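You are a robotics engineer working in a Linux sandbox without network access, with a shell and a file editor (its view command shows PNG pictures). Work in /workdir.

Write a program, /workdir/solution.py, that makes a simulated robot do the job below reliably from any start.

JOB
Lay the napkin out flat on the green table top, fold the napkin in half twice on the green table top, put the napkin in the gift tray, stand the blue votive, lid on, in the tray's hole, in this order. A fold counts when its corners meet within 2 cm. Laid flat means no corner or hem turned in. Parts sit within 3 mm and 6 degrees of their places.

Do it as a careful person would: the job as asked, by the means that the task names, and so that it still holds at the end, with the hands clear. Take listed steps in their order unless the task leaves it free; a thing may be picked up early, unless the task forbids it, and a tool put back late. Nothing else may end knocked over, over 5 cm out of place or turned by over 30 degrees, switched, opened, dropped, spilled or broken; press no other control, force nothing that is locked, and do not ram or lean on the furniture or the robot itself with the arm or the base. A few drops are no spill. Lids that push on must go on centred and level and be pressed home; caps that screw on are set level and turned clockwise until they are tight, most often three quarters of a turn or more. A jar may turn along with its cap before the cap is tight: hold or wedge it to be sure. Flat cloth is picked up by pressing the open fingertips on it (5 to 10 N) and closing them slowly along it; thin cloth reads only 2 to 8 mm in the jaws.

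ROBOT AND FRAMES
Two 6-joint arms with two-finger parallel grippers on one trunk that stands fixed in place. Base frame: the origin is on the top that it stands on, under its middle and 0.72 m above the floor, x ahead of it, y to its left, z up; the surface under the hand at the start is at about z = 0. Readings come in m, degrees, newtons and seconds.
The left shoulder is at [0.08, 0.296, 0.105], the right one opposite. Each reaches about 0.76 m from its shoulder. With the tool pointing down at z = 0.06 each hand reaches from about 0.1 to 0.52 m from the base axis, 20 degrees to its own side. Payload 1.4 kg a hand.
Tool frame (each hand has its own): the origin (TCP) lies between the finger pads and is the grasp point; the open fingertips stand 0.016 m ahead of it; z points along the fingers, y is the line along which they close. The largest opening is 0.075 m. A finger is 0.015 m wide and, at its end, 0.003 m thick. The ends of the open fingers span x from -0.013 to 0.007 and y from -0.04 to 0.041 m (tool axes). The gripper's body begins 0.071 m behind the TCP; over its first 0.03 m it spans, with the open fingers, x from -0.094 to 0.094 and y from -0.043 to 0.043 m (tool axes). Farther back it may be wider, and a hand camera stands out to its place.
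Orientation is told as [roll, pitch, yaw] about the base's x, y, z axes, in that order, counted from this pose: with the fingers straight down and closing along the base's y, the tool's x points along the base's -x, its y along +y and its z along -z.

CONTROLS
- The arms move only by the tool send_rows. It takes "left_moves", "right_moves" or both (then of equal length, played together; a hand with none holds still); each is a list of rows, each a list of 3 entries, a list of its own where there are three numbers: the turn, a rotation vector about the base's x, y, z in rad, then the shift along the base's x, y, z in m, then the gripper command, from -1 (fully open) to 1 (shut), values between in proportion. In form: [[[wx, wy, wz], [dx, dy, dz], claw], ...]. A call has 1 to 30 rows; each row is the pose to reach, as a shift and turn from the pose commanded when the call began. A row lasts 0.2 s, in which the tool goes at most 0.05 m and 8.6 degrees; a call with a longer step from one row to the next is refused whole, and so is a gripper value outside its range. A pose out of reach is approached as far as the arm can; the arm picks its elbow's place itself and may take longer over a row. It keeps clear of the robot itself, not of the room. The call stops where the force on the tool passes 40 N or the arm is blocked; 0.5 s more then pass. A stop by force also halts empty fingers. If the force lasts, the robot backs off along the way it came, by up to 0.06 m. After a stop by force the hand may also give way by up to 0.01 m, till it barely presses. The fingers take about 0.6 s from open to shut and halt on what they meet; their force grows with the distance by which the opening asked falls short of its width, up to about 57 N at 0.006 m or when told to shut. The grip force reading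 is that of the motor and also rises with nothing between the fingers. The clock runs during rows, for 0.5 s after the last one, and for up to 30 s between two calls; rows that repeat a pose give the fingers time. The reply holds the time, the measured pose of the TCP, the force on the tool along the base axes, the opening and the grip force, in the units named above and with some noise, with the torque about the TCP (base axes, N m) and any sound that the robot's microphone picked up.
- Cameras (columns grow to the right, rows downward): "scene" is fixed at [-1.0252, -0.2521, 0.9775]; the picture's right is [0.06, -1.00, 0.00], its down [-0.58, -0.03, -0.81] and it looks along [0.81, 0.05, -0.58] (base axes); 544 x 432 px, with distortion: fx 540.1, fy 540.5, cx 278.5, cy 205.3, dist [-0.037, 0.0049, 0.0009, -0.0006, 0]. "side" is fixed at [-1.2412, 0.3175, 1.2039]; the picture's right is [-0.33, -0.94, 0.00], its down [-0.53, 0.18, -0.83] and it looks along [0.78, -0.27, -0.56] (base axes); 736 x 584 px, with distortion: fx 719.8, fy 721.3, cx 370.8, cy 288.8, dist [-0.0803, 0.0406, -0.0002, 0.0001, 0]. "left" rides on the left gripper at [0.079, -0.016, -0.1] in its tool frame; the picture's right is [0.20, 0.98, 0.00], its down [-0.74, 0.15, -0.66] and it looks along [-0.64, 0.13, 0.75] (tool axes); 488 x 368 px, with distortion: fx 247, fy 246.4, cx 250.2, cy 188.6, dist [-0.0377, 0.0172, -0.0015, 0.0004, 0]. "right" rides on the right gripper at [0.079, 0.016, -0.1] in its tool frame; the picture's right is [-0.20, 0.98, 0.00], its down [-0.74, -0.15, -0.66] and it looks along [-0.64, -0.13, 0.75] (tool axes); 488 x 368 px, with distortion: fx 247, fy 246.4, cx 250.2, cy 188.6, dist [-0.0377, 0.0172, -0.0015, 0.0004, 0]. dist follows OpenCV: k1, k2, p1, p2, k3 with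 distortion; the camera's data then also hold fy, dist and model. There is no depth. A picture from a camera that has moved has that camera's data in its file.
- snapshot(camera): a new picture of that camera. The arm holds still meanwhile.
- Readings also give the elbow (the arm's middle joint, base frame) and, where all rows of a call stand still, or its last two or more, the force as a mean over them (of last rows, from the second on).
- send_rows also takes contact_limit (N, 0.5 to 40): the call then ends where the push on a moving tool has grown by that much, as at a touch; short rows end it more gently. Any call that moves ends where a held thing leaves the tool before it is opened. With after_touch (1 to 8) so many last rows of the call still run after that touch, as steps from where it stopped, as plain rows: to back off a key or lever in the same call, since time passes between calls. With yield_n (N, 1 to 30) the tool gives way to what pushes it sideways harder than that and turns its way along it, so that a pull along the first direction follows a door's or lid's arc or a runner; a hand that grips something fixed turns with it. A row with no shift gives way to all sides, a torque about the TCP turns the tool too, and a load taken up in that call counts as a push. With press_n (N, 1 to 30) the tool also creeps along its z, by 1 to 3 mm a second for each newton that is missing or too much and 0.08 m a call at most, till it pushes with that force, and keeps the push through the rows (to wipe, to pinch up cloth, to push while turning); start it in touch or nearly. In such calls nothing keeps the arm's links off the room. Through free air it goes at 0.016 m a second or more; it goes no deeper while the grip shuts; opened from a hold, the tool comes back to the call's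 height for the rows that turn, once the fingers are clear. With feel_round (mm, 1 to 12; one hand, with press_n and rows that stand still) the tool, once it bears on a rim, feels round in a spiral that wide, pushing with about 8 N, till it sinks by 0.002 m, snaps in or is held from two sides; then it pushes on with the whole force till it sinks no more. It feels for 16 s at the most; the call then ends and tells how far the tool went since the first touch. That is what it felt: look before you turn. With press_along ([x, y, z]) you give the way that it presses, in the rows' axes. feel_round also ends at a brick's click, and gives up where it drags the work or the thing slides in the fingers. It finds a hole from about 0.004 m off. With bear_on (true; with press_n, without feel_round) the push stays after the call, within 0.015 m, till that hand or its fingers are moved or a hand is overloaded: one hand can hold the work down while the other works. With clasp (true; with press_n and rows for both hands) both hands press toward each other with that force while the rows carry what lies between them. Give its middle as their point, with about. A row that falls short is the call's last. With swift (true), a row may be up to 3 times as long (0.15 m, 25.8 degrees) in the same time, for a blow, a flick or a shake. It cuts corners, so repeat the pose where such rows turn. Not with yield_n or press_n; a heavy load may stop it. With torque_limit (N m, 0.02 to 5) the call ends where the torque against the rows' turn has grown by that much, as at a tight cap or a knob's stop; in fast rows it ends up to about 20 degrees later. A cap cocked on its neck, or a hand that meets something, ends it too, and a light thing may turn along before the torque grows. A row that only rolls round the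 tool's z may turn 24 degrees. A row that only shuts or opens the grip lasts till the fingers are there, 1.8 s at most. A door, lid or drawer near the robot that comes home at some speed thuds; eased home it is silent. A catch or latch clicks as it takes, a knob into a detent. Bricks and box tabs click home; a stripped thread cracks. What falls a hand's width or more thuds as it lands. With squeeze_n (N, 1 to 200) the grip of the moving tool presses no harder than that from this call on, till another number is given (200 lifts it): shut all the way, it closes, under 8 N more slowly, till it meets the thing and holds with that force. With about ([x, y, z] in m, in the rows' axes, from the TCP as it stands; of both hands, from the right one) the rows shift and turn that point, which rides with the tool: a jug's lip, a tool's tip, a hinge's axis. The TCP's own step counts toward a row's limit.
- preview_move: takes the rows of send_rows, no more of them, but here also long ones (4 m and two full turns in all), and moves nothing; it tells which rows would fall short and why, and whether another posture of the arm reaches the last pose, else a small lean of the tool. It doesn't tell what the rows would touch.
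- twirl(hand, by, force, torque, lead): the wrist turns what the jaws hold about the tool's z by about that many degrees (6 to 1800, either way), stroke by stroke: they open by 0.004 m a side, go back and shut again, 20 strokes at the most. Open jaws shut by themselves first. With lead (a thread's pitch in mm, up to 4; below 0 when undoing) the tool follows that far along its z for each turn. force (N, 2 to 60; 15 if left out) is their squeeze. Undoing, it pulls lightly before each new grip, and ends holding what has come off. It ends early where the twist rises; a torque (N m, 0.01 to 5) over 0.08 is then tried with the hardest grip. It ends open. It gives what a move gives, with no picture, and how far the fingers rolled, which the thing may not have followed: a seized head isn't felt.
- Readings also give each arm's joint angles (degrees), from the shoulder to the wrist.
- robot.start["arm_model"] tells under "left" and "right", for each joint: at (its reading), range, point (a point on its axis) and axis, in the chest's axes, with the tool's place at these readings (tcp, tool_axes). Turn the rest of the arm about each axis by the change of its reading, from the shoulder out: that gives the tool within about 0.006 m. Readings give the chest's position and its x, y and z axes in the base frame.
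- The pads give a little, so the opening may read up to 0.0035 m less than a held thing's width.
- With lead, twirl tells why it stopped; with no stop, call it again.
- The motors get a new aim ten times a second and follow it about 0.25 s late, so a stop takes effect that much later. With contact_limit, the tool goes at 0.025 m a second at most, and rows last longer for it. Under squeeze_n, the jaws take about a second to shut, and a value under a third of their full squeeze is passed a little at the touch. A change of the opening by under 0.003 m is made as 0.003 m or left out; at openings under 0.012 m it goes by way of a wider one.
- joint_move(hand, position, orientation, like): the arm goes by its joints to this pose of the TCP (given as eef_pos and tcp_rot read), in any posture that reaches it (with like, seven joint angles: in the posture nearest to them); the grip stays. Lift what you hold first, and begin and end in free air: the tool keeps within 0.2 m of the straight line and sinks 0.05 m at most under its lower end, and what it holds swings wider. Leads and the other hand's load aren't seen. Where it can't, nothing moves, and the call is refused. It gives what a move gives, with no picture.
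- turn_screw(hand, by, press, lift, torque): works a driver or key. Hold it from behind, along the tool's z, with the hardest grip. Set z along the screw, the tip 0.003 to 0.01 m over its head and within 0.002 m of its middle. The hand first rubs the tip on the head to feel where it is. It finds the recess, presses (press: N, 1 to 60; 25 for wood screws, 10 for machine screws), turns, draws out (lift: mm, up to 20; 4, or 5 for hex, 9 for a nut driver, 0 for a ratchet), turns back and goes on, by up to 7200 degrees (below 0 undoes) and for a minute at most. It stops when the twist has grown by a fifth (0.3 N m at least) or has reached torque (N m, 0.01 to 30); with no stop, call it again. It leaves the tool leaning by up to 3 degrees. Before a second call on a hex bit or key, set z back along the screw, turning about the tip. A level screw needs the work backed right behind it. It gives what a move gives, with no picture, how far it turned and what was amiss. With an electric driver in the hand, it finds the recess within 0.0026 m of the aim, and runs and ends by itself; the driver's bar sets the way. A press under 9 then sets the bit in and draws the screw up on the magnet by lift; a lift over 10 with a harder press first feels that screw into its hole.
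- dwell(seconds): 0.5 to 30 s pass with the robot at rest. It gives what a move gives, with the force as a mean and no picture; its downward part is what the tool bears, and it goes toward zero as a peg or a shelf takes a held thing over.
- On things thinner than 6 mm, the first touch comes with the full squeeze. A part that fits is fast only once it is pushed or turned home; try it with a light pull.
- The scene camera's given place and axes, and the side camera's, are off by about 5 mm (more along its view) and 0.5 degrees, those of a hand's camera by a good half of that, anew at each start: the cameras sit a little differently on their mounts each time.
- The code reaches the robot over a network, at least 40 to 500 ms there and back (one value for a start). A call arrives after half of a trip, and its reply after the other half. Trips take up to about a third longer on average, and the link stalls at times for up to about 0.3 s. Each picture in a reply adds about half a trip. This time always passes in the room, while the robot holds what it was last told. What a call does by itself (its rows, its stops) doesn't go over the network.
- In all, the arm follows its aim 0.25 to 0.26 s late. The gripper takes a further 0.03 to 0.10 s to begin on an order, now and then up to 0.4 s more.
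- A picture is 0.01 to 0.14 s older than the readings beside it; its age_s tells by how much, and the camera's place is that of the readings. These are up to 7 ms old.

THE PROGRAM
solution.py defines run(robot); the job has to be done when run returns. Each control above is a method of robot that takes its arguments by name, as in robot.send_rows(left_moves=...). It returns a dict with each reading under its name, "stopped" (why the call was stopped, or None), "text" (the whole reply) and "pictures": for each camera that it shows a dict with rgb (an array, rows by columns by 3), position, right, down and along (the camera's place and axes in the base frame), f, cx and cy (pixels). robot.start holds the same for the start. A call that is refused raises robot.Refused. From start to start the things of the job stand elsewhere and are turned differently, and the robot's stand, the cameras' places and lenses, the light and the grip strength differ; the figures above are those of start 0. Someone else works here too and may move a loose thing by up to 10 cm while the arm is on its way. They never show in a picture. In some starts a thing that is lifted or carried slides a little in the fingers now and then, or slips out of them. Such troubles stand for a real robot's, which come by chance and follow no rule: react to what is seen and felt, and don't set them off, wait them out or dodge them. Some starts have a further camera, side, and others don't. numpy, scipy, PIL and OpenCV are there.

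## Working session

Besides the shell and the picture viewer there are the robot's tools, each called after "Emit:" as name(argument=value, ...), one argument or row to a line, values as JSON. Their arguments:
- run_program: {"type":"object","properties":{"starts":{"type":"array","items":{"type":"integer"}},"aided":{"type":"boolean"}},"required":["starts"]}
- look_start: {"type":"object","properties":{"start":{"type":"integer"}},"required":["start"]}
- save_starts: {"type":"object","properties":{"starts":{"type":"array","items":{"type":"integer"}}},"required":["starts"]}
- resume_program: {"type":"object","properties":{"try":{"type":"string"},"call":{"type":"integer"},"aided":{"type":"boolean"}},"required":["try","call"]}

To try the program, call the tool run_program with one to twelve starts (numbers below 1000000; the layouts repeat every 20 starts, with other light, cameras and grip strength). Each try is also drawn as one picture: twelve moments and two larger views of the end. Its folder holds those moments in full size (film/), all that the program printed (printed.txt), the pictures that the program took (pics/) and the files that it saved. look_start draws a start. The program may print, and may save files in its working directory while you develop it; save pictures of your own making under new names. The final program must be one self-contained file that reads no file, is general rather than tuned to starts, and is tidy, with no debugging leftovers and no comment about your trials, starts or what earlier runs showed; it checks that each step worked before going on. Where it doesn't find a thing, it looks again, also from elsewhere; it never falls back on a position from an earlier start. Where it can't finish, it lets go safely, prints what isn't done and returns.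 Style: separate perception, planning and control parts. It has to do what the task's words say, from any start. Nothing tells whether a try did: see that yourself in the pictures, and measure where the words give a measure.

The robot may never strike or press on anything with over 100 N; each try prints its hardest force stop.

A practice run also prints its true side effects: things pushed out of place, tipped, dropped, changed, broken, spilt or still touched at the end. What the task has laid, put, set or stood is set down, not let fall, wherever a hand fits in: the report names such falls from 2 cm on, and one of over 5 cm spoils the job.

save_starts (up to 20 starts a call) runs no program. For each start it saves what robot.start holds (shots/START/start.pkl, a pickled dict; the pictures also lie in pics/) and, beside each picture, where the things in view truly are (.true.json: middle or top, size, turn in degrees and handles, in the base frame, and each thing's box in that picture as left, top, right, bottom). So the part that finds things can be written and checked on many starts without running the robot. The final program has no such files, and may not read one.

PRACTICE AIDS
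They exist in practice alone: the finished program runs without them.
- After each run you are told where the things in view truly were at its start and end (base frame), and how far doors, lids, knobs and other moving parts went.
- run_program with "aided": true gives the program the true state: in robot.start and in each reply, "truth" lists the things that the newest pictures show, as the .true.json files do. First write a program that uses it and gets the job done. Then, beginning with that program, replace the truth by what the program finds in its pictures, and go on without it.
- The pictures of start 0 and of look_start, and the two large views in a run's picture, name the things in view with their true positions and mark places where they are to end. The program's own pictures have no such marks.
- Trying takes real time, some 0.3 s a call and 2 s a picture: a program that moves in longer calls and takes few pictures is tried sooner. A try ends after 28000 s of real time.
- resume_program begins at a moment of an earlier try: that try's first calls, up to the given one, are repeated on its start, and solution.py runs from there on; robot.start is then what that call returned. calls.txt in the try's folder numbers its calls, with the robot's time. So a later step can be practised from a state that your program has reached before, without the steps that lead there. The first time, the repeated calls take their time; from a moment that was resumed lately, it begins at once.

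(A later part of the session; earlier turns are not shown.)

```bash
cd /workdir; cat src/i_cloth.py; cat lib/brief.py
```

```text
SIDE, LAYER = 0.312, 0.0022              # the napkin, and how thick a layer of it lies
STRIPE_PERIOD, STRIPE_WIDTH = 0.039, 0.0097


@functools.lru_cache(maxsize=2)
def level_grid(x, y, reach_x, reach_y, z, cell):
    steps = [np.arange(middle - reach, middle + reach - cell / 2, cell) for middle, reach in ((x, reach_x), (y, reach_y))]
    return np.dstack(np.meshgrid(*steps, [z])).astype(np.float32)


class TopView:
    """A picture laid onto a level plane, one cell a millimetre; x runs along the columns."""

    CELL = 0.001

    def __init__(self, view, centre, reach, z=0.001):
        self.view, self.z = view, z
        self.origin = np.asarray(centre[:2], float) - reach
        self.points = level_grid(*centre[:2], *np.broadcast_to(reach, 2), z, self.CELL)
        bands = np.array_split(self.points, 8)        # to spare memory
        self.pixels = np.concatenate([view.project(band).astype(np.float32) for band in bands])
        self.seen = view.shows(self.pixels)
        self.red = self.layer(view.colours.red)

    def layer(self, image):
        return cv2.remap(image, self.pixels, None, cv2.INTER_LINEAR)

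    def at(self, layer, xy):
        return sample_at(layer.astype(np.float32, copy=False), (np.asarray(xy) - self.origin) / self.CELL)

    def outline(self, mask):
        """The mask's outer contours, anticlockwise, with points a millimetre apart."""
        loops = []
        for contour in cv2.findContours(mask.astype(np.uint8), cv2.RETR_EXTERNAL, cv2.CHAIN_APPROX_NONE)[0]:
            if len(contour) > 40:
                points = ndimage.gaussian_filter1d(contour[::-1, 0] * self.CELL + self.origin, 1.2, axis=0, mode="wrap")
                arc = np.r_[0, np.cumsum(np.linalg.norm(np.diff(points, axis=0), axis=1))]
                even = np.arange(0, arc[-1], self.CELL)
                loops.append(np.c_[np.interp(even, arc, points[:, 0]), np.interp(even, arc, points[:, 1])])
        return loops


class Corner:
    """A pointed place of the cloth's outline. `sides` are the directions of its two edges, the
    cloth lying to the left of the first; `score` tells how much it looks like a corner of the napkin."""

    def __init__(self, point, sides, score, hem=None, hemmed_side=None, eye=None):
        self.point, self.sides, self.score = point, sides, score
        self.hem, self.hemmed_side = hem, hemmed_side     # white hem or not; the side that the stripes run along
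        self.eye = eye

    @property
    def inward(self):
        return unit(self.sides.sum(0))


class Flaw:
    """A corner that should reach to `vertex`, while the cloth begins only `depth` from there."""

    def __init__(self, vertex, inward, depth):
        self.vertex, self.inward, self.depth = vertex, inward, depth


class ClothView(TopView):
    """The napkin in one picture."""

    def __init__(self, view, centre, reach, open_table, z=0.001):
        super().__init__(view, centre, reach, z)
        self.seen &= open_table(self.points, view.place)
        self._mend_clipping()
        orange = (self.layer(view.colours.orange.astype(np.float32)) > 0.5) & self.seen
        orange = cv2.morphologyEx(orange.astype(np.uint8), cv2.MORPH_OPEN, np.ones((3, 3), np.uint8))
        near = cv2.distanceTransform(1 - orange, cv2.DIST_L2, 3) < 0.016 / self.CELL
        self.cloth = ndimage.binary_opening((self.red > 0.135) & near & self.seen, iterations=2)
        self.table = self.seen & (self.red < 0.135)
        self.area = self.cloth.sum() * self.CELL ** 2

    def _mend_clipping(self):
        """Where the picture clips, white stripes lose their hue, and glare on the table looks like them."""
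        level = self.layer(self.view.colours.brightest)
        disc = cv2.getStructuringElement(cv2.MORPH_ELLIPSE, (17, 17))
        glare = cv2.morphologyEx(((level > 226) & (self.red < 0.3)).astype(np.uint8), cv2.MORPH_OPEN, disc)
        glare = ndimage.binary_dilation(glare, iterations=6) & (self.red < 0.3)
        self.red = np.where(glare, 0.0, np.maximum(self.red, 0.25 * np.clip((level - 226) / 20, 0, 1))).astype(np.float32)

    def grain(self, times):
        """The direction across the stripes, as complex numbers with so many times its angle; with four, along and across are alike."""
        slope = sum(ndimage.gaussian_filter(self.red, 1.5, order) * part for order, part in (((0, 1), 1), ((1, 0), 1j)))
        return np.abs(slope) ** 2 * np.exp(1j * times * np.angle(slope)) * ndimage.binary_erosion(self.cloth, iterations=6)

    def stripe_start(self, point, way):
        """Where a white stripe begins, going that way, if one does so close to the point; else the point."""
        steps = np.arange(-0.02, 0.03, 0.0005)
        band = point + steps[:, None, None] * way + np.linspace(-0.008, 0.008, 5)[:, None] * left_of(way)
        shown = self.at(self.cloth, band) + 1e-6
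        red = np.average(self.at(self.red, band), axis=1, weights=shown)
        stripe, offsets = np.convolve(red, np.full(20, 0.05), "valid"), steps[:-19]
        start = int(np.argmin(np.where(np.abs(offsets) < 0.012, stripe, np.inf)))
        plain = shown.max(1)[start - 6:start + 26].min() > 0.5 and stripe[start] < min(stripe[start - 1], stripe[start + 1], np.median(red) - 0.2)
        return point + offsets[start] * way if plain else point

    def edge_line(self, points):
        """A point and the direction of the line through a piece of outline, and how far the piece strays from it."""
        along = unit(points[-1] - points[0])
        outward, steps = np.array([along[1], -along[0]]), np.arange(-0.005, 0.0041, 0.0005)
        points = points + half_way(self.at(self.red, points[:, None] + steps[:, None] * outward), steps)[:, None] * outward
        middle = points.mean(0)
        direction = np.linalg.svd(points - middle, full_matrices=False)[2][0]
        direction *= np.sign(direction @ along)
        return middle, direction, float(np.std((points - middle) @ left_of(direction)))

    def tips(self, reach, widest):
        """The pointed places of the outline, judged over `reach` points each way: for each, the 61 points around it."""
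        for loop in self.outline(self.cloth):
            ahead, behind = np.roll(loop, -reach, 0) - loop, np.roll(loop, reach, 0) - loop
            angle = (np.arctan2(behind[:, 1], behind[:, 0]) - np.arctan2(ahead[:, 1], ahead[:, 0])) % (2 * np.pi)
            for i in np.nonzero((angle == ndimage.minimum_filter1d(angle, 2 * reach - 1, mode="wrap")) & (angle < widest))[0]:
                outside = loop[i] + 0.006 * np.array([heading(a) for a in np.linspace(0, 6.28, 12)])
                if len(loop) >= 61 and self.at(self.seen, outside).min() > 0.5:
                    yield np.roll(loop, 30 - i, 0)[:61]

    def corners(self):
        return sorted(map(self._judge, self.tips(11, np.radians(135))), key=lambda c: -c.score)

    def _judge(self, around):
        """The corner at the middle of 61 points of outline."""
        (a, first, stray_a), (b, second, stray_b) = self.edge_line(around[35:50]), self.edge_line(around[11:26])
        sides, apex = np.array([first, -second]), around[30]
        angle = (bearing(sides[1]) - bearing(sides[0])) % (2 * np.pi)
        point = apex
        if np.radians(50) < angle < np.radians(140):
            point = crossing(a, first, b, second)
        blunt = max((apex - point) @ unit(sides.sum(0)) - 0.003, 0.0)
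        if blunt > 0.003:
            point = apex
        steps = np.arange(0.003, 0.046, 0.0015)
        u, v = np.meshgrid(steps, steps, indexing="ij")
        patch = point + u[..., None] * sides[0] + v[..., None] * sides[1]
        red = self.at(self.red, patch)
        whiteness = np.clip((np.percentile(red, 75) * 0.93 - red) / 0.36, 0, 1)
        weight = np.exp(-(u * u + v * v) / (2 * 0.02 ** 2)) * self.at(self.seen, patch)
        missing = np.average(red < 0.135, weights=weight + 1e-9)
        fits = []
        for hemmed_side, depth in enumerate((v, u)):
            for hem in (True, False):
                phase = wrap((depth if hem else -depth) - STRIPE_WIDTH / 2, STRIPE_PERIOD)
                phase = np.where(hem | (depth > STRIPE_WIDTH), phase, 1.0)
                white = np.clip((STRIPE_WIDTH / 2 - np.abs(phase)) / 0.004 + 0.5, 0, 1)
                fits.append((np.average(np.abs(white - whiteness), weights=weight + 1e-9), hem, hemmed_side))
        misfit, hem, hemmed_side = min(fits)
        faults = np.array([(angle - np.pi / 2) / np.radians(14), blunt / 0.002, max(stray_a, stray_b) / 0.0009,
                           misfit / 0.2, missing / 0.2])
        return Corner(point, sides, float(1 / (1 + 0.25 * faults @ faults) ** 2), hem, hemmed_side, self.view.place)


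class OpenCorner:
    """A corner of the folded napkin in which hems meet, as one picture shows it. `sides` lead from there along its edges.
    `top` is the corner of the top layer, told by its stripes; `tips` are that and the corners that show in the outline."""

    STEPS = np.arange(-0.015, 0.095, 0.001)

    def __init__(self, seen, vertex, sides, stripe_way):
        order = slice(None, None, 1 if abs(sides[0] @ stripe_way) < 0.5 else -1)
        along, across = sides[order]
        red = seen.at(seen.red, vertex + self.STEPS[:, None, None] * along + self.STEPS[:, None] * across)
        cloth = red > 0.135
        white = np.clip((0.85 * np.percentile(red[cloth], 70) - red) / 0.36, 0, 1) * cloth
        rim = np.array([self._rim(mask) for mask in (cloth, cloth.T)])
        top = self._top(white, rim, white_hem=across @ stripe_way > 0)
        self.top = vertex + (self.STEPS[0] + 0.001 * top) @ sides[order]
        tips = [around[30] for around in seen.tips(5, np.radians(142))]
        self.tips, self.sides = np.array([self.top] + [tip for tip in tips if np.linalg.norm(tip - vertex) < 0.05]), sides

    @property
    def spread(self):
        """How far apart the corners lie."""
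        return cdist(self.tips, self.tips).max()

    @staticmethod
    def _rim(cloth):
        """The row in which the cloth begins, close to the corner."""
        side = np.median(np.argmax(cloth[30:45], axis=1)).astype(int)
        return np.percentile(np.argmax(cloth[:, side + 3:side + 22], axis=0), 25)

    @staticmethod
    def _top(white, rim, white_hem):
        """Row and column of the top layer's corner. Its first stripes are found, and then followed to their ends."""
        rows, band = np.arange(len(white)), np.arange(-9, 10)
        shape = np.where(np.abs(band) < 5, 1 / 9, -1 / 10)
        middles = np.array([5, 44]) if white_hem else np.array([34])

        def contrast(column, slope):
            columns = column + slope * (rows[:, None, None] - rim[0]) + middles[:, None] + band
            values = ndimage.map_coordinates(white, np.broadcast_arrays(rows[:, None, None], columns), order=1, mode="nearest")
            return (values @ shape).mean(1)

        inner = (rows > rim[0] + 14) & (rows < rim[0] + 48)
        column, slope = max(itertools.product(rim[1] + np.arange(-4, 27), np.linspace(-0.12, 0.12, 9)), key=lambda line: contrast(*line)[inner].mean())
        run = contrast(column, slope)
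        gain = np.cumsum((run - 0.55 * np.median(run[inner]))[:int(rim[0]) + 35][::-1])[::-1]
        return np.array([np.argmax(gain), column])


class ClothMap:
    """The napkin as several pictures show it together."""

    def __init__(self, centre, reach, open_table):
        self.centre, self.reach, self.open_table = centre, reach, open_table
        self.views = []

    def add(self, view):
        latest = ClothView(view, self.centre, self.reach, self.open_table)
        self.views.append(latest)
        self.table = np.any([v.table for v in self.views], axis=0)
        self.cloth = np.any([v.cloth for v in self.views], axis=0) & ~self.table
        if self.cloth.any():
            self.cloth &= largest_part(ndimage.binary_dilation(self.cloth, iterations=25))
        self.points = latest.points[self.cloth].astype(float)
        self.area = self.cloth.sum() * latest.CELL ** 2

    def near_end(self):
        """The map of only that part of the cloth which is nearest to the robot."""
        part = ClothMap([self.points[:, 0].min() + 0.03, self.centre[1]], (0.06, 0.3), self.open_table)
        for seen in self.views:
            part.add(seen.view)
        return part

    def region(self):
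        """Points all over the cloth and a little beyond."""
        box = self.rectangle()[0]
        box = box + 0.02 * np.array([unit(point - box.mean(0)) for point in box])
        return np.array([at_height(a + (b - a) * share, 0.0) for a, b in zip(box, np.roll(box, -1, 0)) for share in np.arange(0, 1, 0.25)]
                        + [at_height(box.mean(0), 0.0)])

    def unseen_rim(self):
        """Points next to the cloth that no picture has shown yet."""
        grid = self.views[0]
        rim = ndimage.binary_dilation(self.cloth, iterations=10) & ~np.any([v.seen for v in self.views], axis=0)
        points = grid.points[rim]
        return points[self.open_table(points, np.array([0.2, 0.0, 1.0]))]

    def corners(self):
        """All pictures' corners, best first, each only once."""
        kept = []
        for corner in sorted((c for v in self.views for c in v.corners()), key=lambda c: -c.score):
            if all(np.linalg.norm(corner.point - k.point) > 0.014 for k in kept):
                kept.append(corner)
        return kept

    @property
    def squarish(self):
        return self.area > 0.68 * SIDE ** 2 and self.rectangle()[1] > 0.78

    @property
    def nearly_flat(self):
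        return self.area > 0.91 * SIDE ** 2 and self.squarish

    def square_corners(self):
        """The four corners of a napkin that lies nearly open, judged also by how well they fill out its quadrangle."""
        box, points, seen, found = self.quadrangle(), self.points[:, :2], self.corners(), []
        for i, vertex in enumerate(box):
            sides = np.array([unit(box[(i + 1) % 4] - vertex), unit(box[i - 1] - vertex)])
            depth = (points - vertex) @ unit(sides.sum(0))
            tip = points[depth < depth.min() + 0.002].mean(0)
            fill = 1 / (1 + (max(depth.min(), 0.0) / 0.012) ** 2)
            near = [c for c in seen if np.linalg.norm(c.point - tip) < 0.014 or c.score > 0.5 and np.linalg.norm(c.point - vertex) < 0.07]
            if near and near[0].score > 0.5:
                found.append(near[0])
            else:
                found.append(Corner(tip, sides, fill * (0.3 + 0.6 * (near[0].score if near else 0.0))))
        return found

    def edge_likeness(self, start, end):
        """From 0 to 1: whether the cloth lies to the left of that line, with its stripes along or across it."""
        along = unit(end - start)
        share, depth = ((self.views[0].points[..., :2] - start) @ direction for direction in (along, left_of(along)))
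        band = self.cloth & (depth > 0.0) & (depth < 0.05) & (share > 0.0) & (share < np.linalg.norm(end - start))
        grain = np.concatenate([view.grain(4)[band] for view in self.views])
        square = np.real(grain.sum() * np.exp(-4j * bearing(along))) / (np.abs(grain).sum() + 1e-9)
        return np.interp(square, [-0.5, 0.3], [0.4, 1.0]) * np.mean(depth[self.cloth] > -0.02) ** 1.5

    def edge_from(self, corner, side):
        """The outline from a corner on, along one of its sides, for as long as it leads away from it."""
        loops = self.views[0].outline(self.cloth)
        if not loops:
            return np.zeros((0, 2))
        loop = min(loops, key=lambda points: np.linalg.norm(points - corner.point, axis=1).min())[::1 - 2 * side]
        points = np.roll(loop, -np.argmin(np.linalg.norm(loop - corner.point, axis=1)), 0)[:340]
        distance = np.linalg.norm(points - corner.point, axis=1)
        astray = np.nonzero((np.maximum.accumulate(distance) > distance + 0.006)
                            | (distance < 0.8 * np.arange(len(points)) * TopView.CELL - 0.012))[0]
        return points[:astray[0]] if len(astray) else points

    def has_moved(self, view):
        """Whether a new picture shows bare table well inside the cloth's outline, which is vague for a heap."""
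        tolerance = 0.008 if self.rectangle()[1] > 0.88 else 0.024
        inside = cv2.distanceTransform(self.cloth.astype(np.uint8), cv2.DIST_L2, 3) > tolerance / TopView.CELL
        seen = ClothView(view, self.centre, self.reach, self.open_table)
        steep = np.linalg.norm(seen.points - view.place, axis=-1) < 1.7 * view.place[2]
        return np.sum(inside & steep & seen.table) > 300

    def rectangle(self):
        """The smallest rectangle round the cloth: its corners, anticlockwise, and the share that the cloth fills."""
        box = cv2.boxPoints(cv2.minAreaRect(self.points[:, :2].astype(np.float32) * 1000)).astype(float) / 1000
        box = box[np.argsort([bearing(p - box.mean(0)) for p in box])]
        return box, self.area / np.prod(np.linalg.norm(box[1:3] - box[:2], axis=1) + TopView.CELL)

    def side_points(self, start, end):
        """Points of the outline near that side of the rectangle as the pictures show them, and how much each is to be trusted."""
        outward, depths = -left_of(unit(end - start)), np.arange(-0.004, 0.04, 0.001)
        thickness, steps = LAYER * min(SIDE ** 2 / self.area, 4), np.arange(-0.005, 0.0041, 0.0005)
        points, weights = [], []
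        for station, view in itertools.product(np.linspace(start, end, 36)[3:-3], self.views):
            inside = view.at(self.cloth, station - depths[:, None] * outward) > 0.5
            line = station + (np.arange(0.012, -0.008, -0.001) - depths[np.argmax(inside)])[:, None] * outward
            cloth = view.at(view.cloth, line) > 0.5
            if inside.any() and cloth.any() and not cloth[0] and view.at(view.seen, line[3:]).min() > 0.5:
                edge = line[np.argmax(cloth)]
                slant = (edge - view.view.place[:2]) @ outward / view.view.place[2]
                shift = half_way(view.at(view.red, edge + steps[:, None] * outward)[None], steps)[0]
                points.append(edge + (shift - thickness * max(slant, 0.0)) * outward)
                weights.append(1 / (1 + (slant / 0.25) ** 2) ** 2)
        return np.array(points), np.array(weights)

    def side_line(self, start, end):
        """A point and the direction of the line along the outline near that side of the rectangle."""
        along, (points, weights) = unit(end - start), self.side_points(start, end)
        if len(points) < 8:
            return start, along
        run, depth, misses = (points - start) @ along, (points - start) @ left_of(along), 0.0
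        for _ in range(6):
            slope, offset = np.polyfit(run, depth, 1, w=np.sqrt(weights / np.hypot(misses, 0.001)))
            misses = depth - slope * run - offset
        return start + offset * left_of(along), unit(along + slope * left_of(along))

    def quadrangle(self):
        """Where the lines along the cloth's four sides meet: near right, far right, far left, near left."""
        box = self.rectangle()[0]
        lines = [self.side_line(start, end) for start, end in zip(box, np.roll(box, -1, 0))]
        return np.array([crossing(*lines[i - 1], *lines[i]) for i in range(4)])

    def flaws(self):
        """For a napkin that lies nearly open: the corners that are not out and flat, the worst first."""
        box, corners, found = self.quadrangle(), self.corners(), []
        for i, vertex in enumerate(box):
            inward = unit(unit(box[(i + 1) % 4] - vertex) + unit(box[i - 1] - vertex))
            depths = np.arange(-0.02, 0.08, 0.001)
            lines = vertex + depths[:, None, None] * inward + np.linspace(-0.004, 0.004, 3)[:, None] * left_of(inward)
            depth = depths[np.argmax(self.views[0].at(self.cloth, lines).max(1) > 0.5)]
            score = max((c.score for c in corners if np.linalg.norm(c.point - vertex) < 0.02), default=0.0)
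            if score < (0.25 if depth < 0.009 else 0.7):
                found.append(Flaw(vertex, inward, depth))
        return sorted(found, key=lambda flaw: -flaw.depth)

    def stripe_way(self):
        """The direction from the white hem into the cloth. Going that way, a white stripe starts at the napkin's middle."""
        box, hems = self.quadrangle(), []
        across = heading(np.angle(sum(view.grain(2).sum() for view in self.views)) / 2)
        for start, end in zip(box, np.roll(box, -1, 0)):
            inward = left_of(unit(end - start))
            band = np.linspace(start, end, 60)[6:-6, None] + np.arange(0.002, 0.009, 0.001)[:, None] * inward
            reds = np.concatenate([view.at(view.red, band)[view.at(view.cloth, band) > 0.5] for view in self.views])
            hems.append((reds.mean() if len(reds) and abs(inward @ across) > 0.5 else np.inf, inward))
        return min(hems, key=lambda hem: hem[0])[1]

    def open_corner(self, index, stripe_way, view=None):
        """That corner of the folded napkin's quadrangle, in the given picture or the one that shows it most nearly from above."""
        box = self.quadrangle()
        vertex, sides = box[index], np.array([unit(box[(index + step) % 4] - box[index]) for step in (1, -1)])
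        patch = vertex + np.array(list(itertools.product((-0.01, 0.045), repeat=2))) @ sides
        view = view or min(self.views, key=lambda v: np.linalg.norm(v.view.place[:2] - vertex) / v.view.place[2]
                           - 4 * v.at(v.seen, patch).mean()).view
        height = LAYER * min(SIDE ** 2 / self.area, 4)
        return OpenCorner(ClothView(view, vertex + 0.04 * sides.sum(0), 0.09, self.open_table, height), vertex, sides, stripe_way)

    def lies_neat(self, folds):
        """Whether the outline is that of the napkin lying flat with all its corners out, or with so many true folds."""
        size = SIDE * np.array([(1, 1), (0.5, 1), (0.5, 0.5)][folds])
        if not 0.953 < self.area / size.prod() < 1.25:
            return False
        box = self.quadrangle()
        sides = np.linalg.norm(box - np.roll(box, -1, 0), axis=1).reshape(2, 2)
        if np.abs(sides - size).max() > (0.021, 0.018, 0.02)[folds]:
            return False
        return folds > 0 or not self.flaws()
import sys,glob,re
"""brief.py RUN[_startN] [keep...]: one line per round; stops at a stuck hand"""
for d in sorted(glob.glob(f'/workdir/runs/{sys.argv[1]}*')):
    print('\n==',d[-8:],end='');keep=sys.argv[2:];stuck=0
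    for l in open(d+'/log.txt'):
        l=l.rstrip();w=l.split()
        if 'row 1 (row 1' in l:
            stuck+=1
            if stuck>5:print(' STUCK',end='');break
            continue
        if any(k in l for k in keep):print('\n     ',l.strip()[:170],end='')
        elif l.startswith('SURVEY'):print('\n',w[1],w[2],w[7],re.search(r'\[.*?\] \S+',l).group(0).replace(',',''),end=' | ')
        elif l.startswith('SPREAD'):print(w[1],'pr',w[3],'w',w[5],'tr',w[7],'c',w[9],end=' ')
        elif l.startswith(('    true','   hang','   stretch','   pinch','   down','   snap','   go:','  File','    ','Traceback',' spread FAILED','FOLD')) or not l:pass
        elif l.startswith('   EMPTY'):print('E'+w[1][0],end=' ')
        elif l.startswith('DONE'):print(re.sub(r' \[\[.*','',l),end=' ')
        elif l.startswith('   !'):print('!'+(re.search(r'\(row \d+: (.*?)(;|\()',l) or re.search(r'hand\): (.{0,48})()',l) or re.search(r'(.{0,70})()',l)).group(1).replace('the arm would meet the ',''),end=' ')
        else:print(l.strip()[:70],end='; ')
print()
```

```bash
cd /workdir; cat /tmp/w/pin.py | head -30
```

```text
import re,glob,numpy as np
rows=[]
for f in sorted(glob.glob('/workdir/runs/09[34]_start*/log.txt')):
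    L=open(f).read().split('\n');st=f.split('/')[-2]
    for i,l in enumerate(L):
        if l.startswith('SPREAD'):
            j=i+1
            while j<len(L) and not L[j].startswith('SURVEY'):j+=1
            blk='\n'.join(L[i:j]);area=re.search(r'area ([\d.]+)',L[j]) if j<len(L) else None
            prev=[x for x in L[max(0,i-4):i] if x.startswith('MEET')]
            for m in re.finditer(r'pinch (\w) t\d+ #\d+ \[(-?\d+), (-?\d+)\] lean (-?\d+) yaw (-?\d+) tip \[.*?\] ([\d.]+)',blk):
                h=m[1];x,y,lean,yaw=map(int,m.groups()[1:5]);o=float(m[6]);H={'l':'left','r':'right'}[h]
                rows.append((st,l[:9],h,x,y,lean,yaw,o,np.hypot(x-60,abs(y)-300),bool(re.search(H+r" hand out of reach.*body",blk)),bool(re.search(H+r' hand\): the held thing left',blk)),area and float(area[1]),bool(prev),'FAILED' in blk))
print('near foot');
for r in sorted(rows,key=lambda r:r[8]):
    if r[8]<172:print(r[2],r[3],r[4],'lean',r[5],'yaw',r[6],round(r[8]),'BODY' if r[9] else '',end=' | ')
print()
for lo,hi in((.0004,.0022),(.0022,.003),(.003,.0045),(.0045,.007),(.007,.02)):
    s=[r for r in rows if lo<=r[7]<hi];print(lo,hi,len(s),'slips',sum(r[10] for r in s),'failed',sum(r[13] for r in s))
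print([(r[0][-3:],r[2],r[7],r[11],r[13]) for r in rows if r[12]])
```

```bash
cd /workdir; cat src/j_grip.py; cat src/a_head.py
```

```text
YAWS = np.radians(np.arange(0, 360, 15))


class Pinch:
    """How a hand pinches up cloth: it comes down at `place` and shifts by `gather` while it shuts.
    It may be aimed at a `corner` of the cloth, or at the start of a white stripe, going in the direction `stripes`."""

    def __init__(self, place, axes, opening, gather=(0.0, 0.0), corner=None, stripes=None, press=7.5):
        self.place, self.axes, self.opening, self.press = np.array(place[:2]), axes, opening, press
        self.gather, self.corner, self.stripes = np.array(gather), corner, stripes

    def bolder(self):
        """The same pinch, wider and farther into the cloth."""
        return Pinch(self.place + 0.005 * unit(self.gather), self.axes, min(self.opening + 0.007, FULL_OPENING), self.gather, press=self.press)


class Hold:
    """A place to pinch the cloth: the point where two edges meet, and the direction half way between them.
    The cloth will be pulled taut from there along `line`; `care` tells how much it matters to close along that."""

    OPENING = 0.038

    def __init__(self, point, inward, line, care=0.0, margin=0.014, corner=None, opening=OPENING):
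        self.point, self.inward, self.line, self.opening = np.array(point[:2]), inward, line, opening
        self.care, self.margin, self.corner = care, margin, corner
        self.normals = np.array([heading(inward - np.pi / 4), heading(inward + np.pi / 4)])

    @classmethod
    def at_corner(cls, corner, side):
        return cls(corner.point, bearing(corner.inward), bearing(corner.sides[side]), 2.5, 0.009, corner)

    def shifted(self, by):
        return Hold(self.point + by, self.inward, self.line, self.care, self.margin, None, self.opening)

    def clear_of(self, arm):
        """This hold, or one deeper in the cloth if it is too close to the arm's foot."""
        place = at_height(self.open_place(self.line + np.pi / 2), 0.0)
        by = (arm.off_foot(place) - place)[:2]
        return self.shifted(by) if np.linalg.norm(by) > 0.002 and by @ heading(self.inward) > 0 else self

    def moved(self, point, angle):
        return Hold(point, self.inward + angle, self.line + angle, 0.0, self.margin, None, self.opening)

    def gather(self, yaw):
        """How the hand moves while it shuts, so that neither finger pulls at the rest of the cloth."""
        closing = np.stack([-np.sin(yaw), np.cos(yaw)], -1)
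        return self.opening / 2 * np.abs(closing @ self.normals.T) @ self.normals

    def open_place(self, yaw):
        return self.point + self.margin * self.normals.sum(0) + self.gather(yaw)

    def pinch(self, axes, share=0.5):
        """The hand makes only that share of the move, as more of it tilts the soft wrist."""
        yaw = yaw_of(axes)
        return Pinch(self.open_place(yaw), axes, self.opening, share * self.gather(yaw), self.corner)


class Across:
    """A place to pinch the cloth with the outer finger on `point` and the other one from there along `line`, or nearly so."""

    care = 9.0

    def __init__(self, point, line, opening):
        self.point, self.line, self.opening = point, line, opening

    def gather(self, yaw):
        closing = np.stack([-np.sin(yaw), np.cos(yaw)], -1)
        return self.opening / 2 * closing * np.sign(closing @ heading(self.line))[..., None]

    def open_place(self, yaw):
        return self.point + self.gather(yaw)

    def pinch(self, axes, share=0.5):
        yaw = yaw_of(axes)
        return Pinch(self.open_place(yaw), axes, self.opening, share * self.gather(yaw))


class Grips:
    """The postures in which a hand has both fingertips on the table at a hold, cheapest first."""

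    LEANS = np.radians([0, 8, -8, 16, -16, 24, -24, 31, -31, 38, -38, 45, -45])

    def __init__(self, arm, hold):
        self.yaws = YAWS + hold.line
        index, leans = (x.ravel() for x in np.meshgrid(np.arange(len(YAWS)), self.LEANS))
        axes = turn(self.yaws[index, None] * UP) @ TOOL_DOWN @ turn(leans[:, None] * [0.0, 1.0, 0.0])
        places = hold.open_place(self.yaws[index])
        q, reached = arm.reach(np.c_[places, np.full(len(index), 0.004)], axes)
        clearance = arm.clearance(q, None)
        costs = (leans / np.radians(28)) ** 2 + hold.care * np.cos(YAWS[index]) ** 2
        costs += 0.3 * (q[:, 5] / np.radians(100)) ** 4 + 40 * np.maximum(0.01 - clearance, 0)
        for back, least in ((0.0, arm.OFF_FOOT - 0.003), (0.06, arm.OFF_FOOT)):
            reached &= np.linalg.norm(places - back * axes[:, :2, 2] - arm.chain.foot, axis=1) > least
        order = [i for i in np.argsort(costs) if reached[i] and clearance[i] > 0.001]
        self.q, self.axes, self.index, self.costs = q[order], axes[order], index[order], costs[order]


def easiest_pinch(arms, hold, share=0.5):
    """The hand that can best pinch at the hold, and its pinch; None if neither can do it well."""
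    options = []
    for hand, arm in arms.items():
        grips = Grips(arm, hold)
        if len(grips.q):
            options.append((grips.costs[0] + 4 * np.linalg.norm(hold.point - arm.chain.foot), hand, grips.axes[0]))
    cost, hand, axes = min(options, key=lambda option: option[0], default=(np.inf, None, None))
    return (hand, hold.pinch(axes, share)) if cost < 8 else None


def paired_grips(arms, grips):
    """For each two yaws (left, right): the least cost of grips that leave room between the arms, and these grips."""
    left, right, count = grips["left"], grips["right"], len(YAWS)
    costs, choice = np.full((count, count), np.inf), np.zeros((count, count, 2), int)
    if len(left.q) and len(right.q):
        radii, a, b = arms["left"].chain.ball_radius, arms["left"].balls(left.q), arms["right"].balls(right.q)
        apart = cdist(a.reshape(-1, 3), b.reshape(-1, 3)).reshape(len(a), len(radii), len(b), len(radii))
        room = (apart - radii[:, None, None] - radii).min((1, 3)) - Arm.NEIGHBOUR_MARGIN - 0.02
        total = np.where(room > 0, left.costs[:, None] + right.costs + 15 * np.maximum(0.02 - room, 0), np.inf)
        i, j = np.unravel_index(np.argsort(-total, axis=None), total.shape)
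        costs[left.index[i], right.index[j]], choice[left.index[i], right.index[j]] = total[i, j], np.c_[i, j]
    return costs, choice


class Carry:
    """Pinches that take the cloth at `holds` and lay it down at `goals`, each hand turning with it.
    `cost` is infinite if there are none."""

    TWIST_COST = 0.4        # for a hand that turns one step more or less than the cloth

    def __init__(self, arms, holds, goals):
        self.turns = {h: goals[h].line - holds[h].line for h in HANDS}
        take, lay = ({h: Grips(arms[h], places[h]) for h in HANDS} for places in (holds, goals))
        (take_costs, take_choice), (lay_costs, lay_choice) = paired_grips(arms, take), paired_grips(arms, lay)
        for axis, hand in enumerate(HANDS):
            start, end = arms[hand].facing(holds[hand].point), arms[hand].facing(goals[hand].point)
            wound_up = np.abs(wrap(take[hand].yaws - start) + self.turns[hand] + start - end) > np.radians(170)
            np.moveaxis(take_costs, axis, 0)[wound_up] = np.inf
        twists = list(itertools.product((0, -1, 1, -2, 2), repeat=2))
        totals = np.array([take_costs + np.roll(lay_costs, np.negative(t), (0, 1)) + self.TWIST_COST * np.dot(t, t)
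                           for t in twists])
        twist, *first = np.unravel_index(np.argmin(totals), totals.shape)
        self.cost = float(totals.min())
        if np.isfinite(self.cost):
            last = (np.array(first) + twists[twist]) % len(YAWS)
            self.take = {h: holds[h].pinch(take[h].axes[i]) for h, i in zip(HANDS, take_choice[tuple(first)])}
            self.lay = {h: goals[h].pinch(lay[h].axes[i], 1.0) for h, i in zip(HANDS, lay_choice[tuple(last)])}
import functools
import itertools

import cv2
import numpy as np
from scipy import ndimage
from scipy.spatial.distance import cdist
from scipy.spatial.transform import Rotation

HANDS = ("left", "right")
OTHER = {"left": "right", "right": "left"}
SIGN = {"left": 1, "right": -1}
JOINTS = [0, 1, 3, 4, 5, 6]        # the readings list one more joint, which is fixed
TOOL_DOWN = np.diag([-1.0, 1.0, -1.0])
UP = np.array([0.0, 0.0, 1.0])
TIP = np.array([-0.002, 0.0, 0.016])   # middle of the fingertips, tool frame
FINGER_WIDTH = 0.015
FULL_OPENING = 0.075


class Unfinished(Exception):
    """A step of the job could not be done."""


def turn(vector):
    return Rotation.from_rotvec(vector).as_matrix()


def turn_vector(matrix):
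    return Rotation.from_matrix(matrix).as_rotvec()


def unit(v):
    v = np.asarray(v, float)
    return v / (np.linalg.norm(v) + 1e-12)


def heading(angle):
    return np.array([np.cos(angle), np.sin(angle)])


def bearing(v):
    return float(np.arctan2(v[1], v[0]))


def left_of(v):
    return np.array([-v[1], v[0]])


def crossing(a, along_a, b, along_b):
    return a + along_a * np.linalg.solve(np.c_[along_a, along_b], b - a)[0]


def wrap(angle, period=2 * np.pi):
    return (angle + period / 2) % period - period / 2


def at_height(xy, z):
    return np.array([xy[0], xy[1], z], float)


def tool_axes(yaw, lean=(0.0, 0.0)):
    """Fingers down, turned by yaw, then leant so that they point toward `lean` (its length in rad)."""
    return turn([lean[1], -lean[0], 0.0]) @ turn(UP * yaw) @ TOOL_DOWN


def yaw_of(axes):
    """The yaw of the tool once its lean is taken out."""
    tilt = unit(np.cross(-UP, axes[:, 2])) * np.arccos(np.clip(-axes[2, 2], -1, 1))
    return bearing(-(turn(-tilt) @ axes)[:, 0])


def claw_for(opening):
    return float(np.clip(1.0 - 2.0 * opening / FULL_OPENING, -1.0, 1.0))


def tip_over(xy, z, axes):
    """Where the middle of the fingertips is when their lowest part is above `xy` at height z."""
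    return at_height(xy, z) + axes[:, 0] * np.clip(axes[2, 0] / 0.2, -1, 1) * FINGER_WIDTH / 2


class Pose:
    """Where a thing's underside is and how the thing is turned; `fit` is the share of its outline that was seen there."""

    def __init__(self, place, axes=np.eye(3), fit=0.0):
        self.place, self.axes, self.fit = np.array(place, float), axes, fit

    def at(self, points):
        return self.place + np.asarray(points) @ self.axes.T

    def within(self, frame):
        return Pose(frame.axes.T @ (self.place - frame.place), frame.axes.T @ self.axes, self.fit)

    def carried_by(self, frame):
        return Pose(frame.at(self.place), frame.axes @ self.axes, self.fit)

    @property
    def tilt(self):
        return float(np.arccos(np.clip(self.axes[2, 2], -1, 1)))
```

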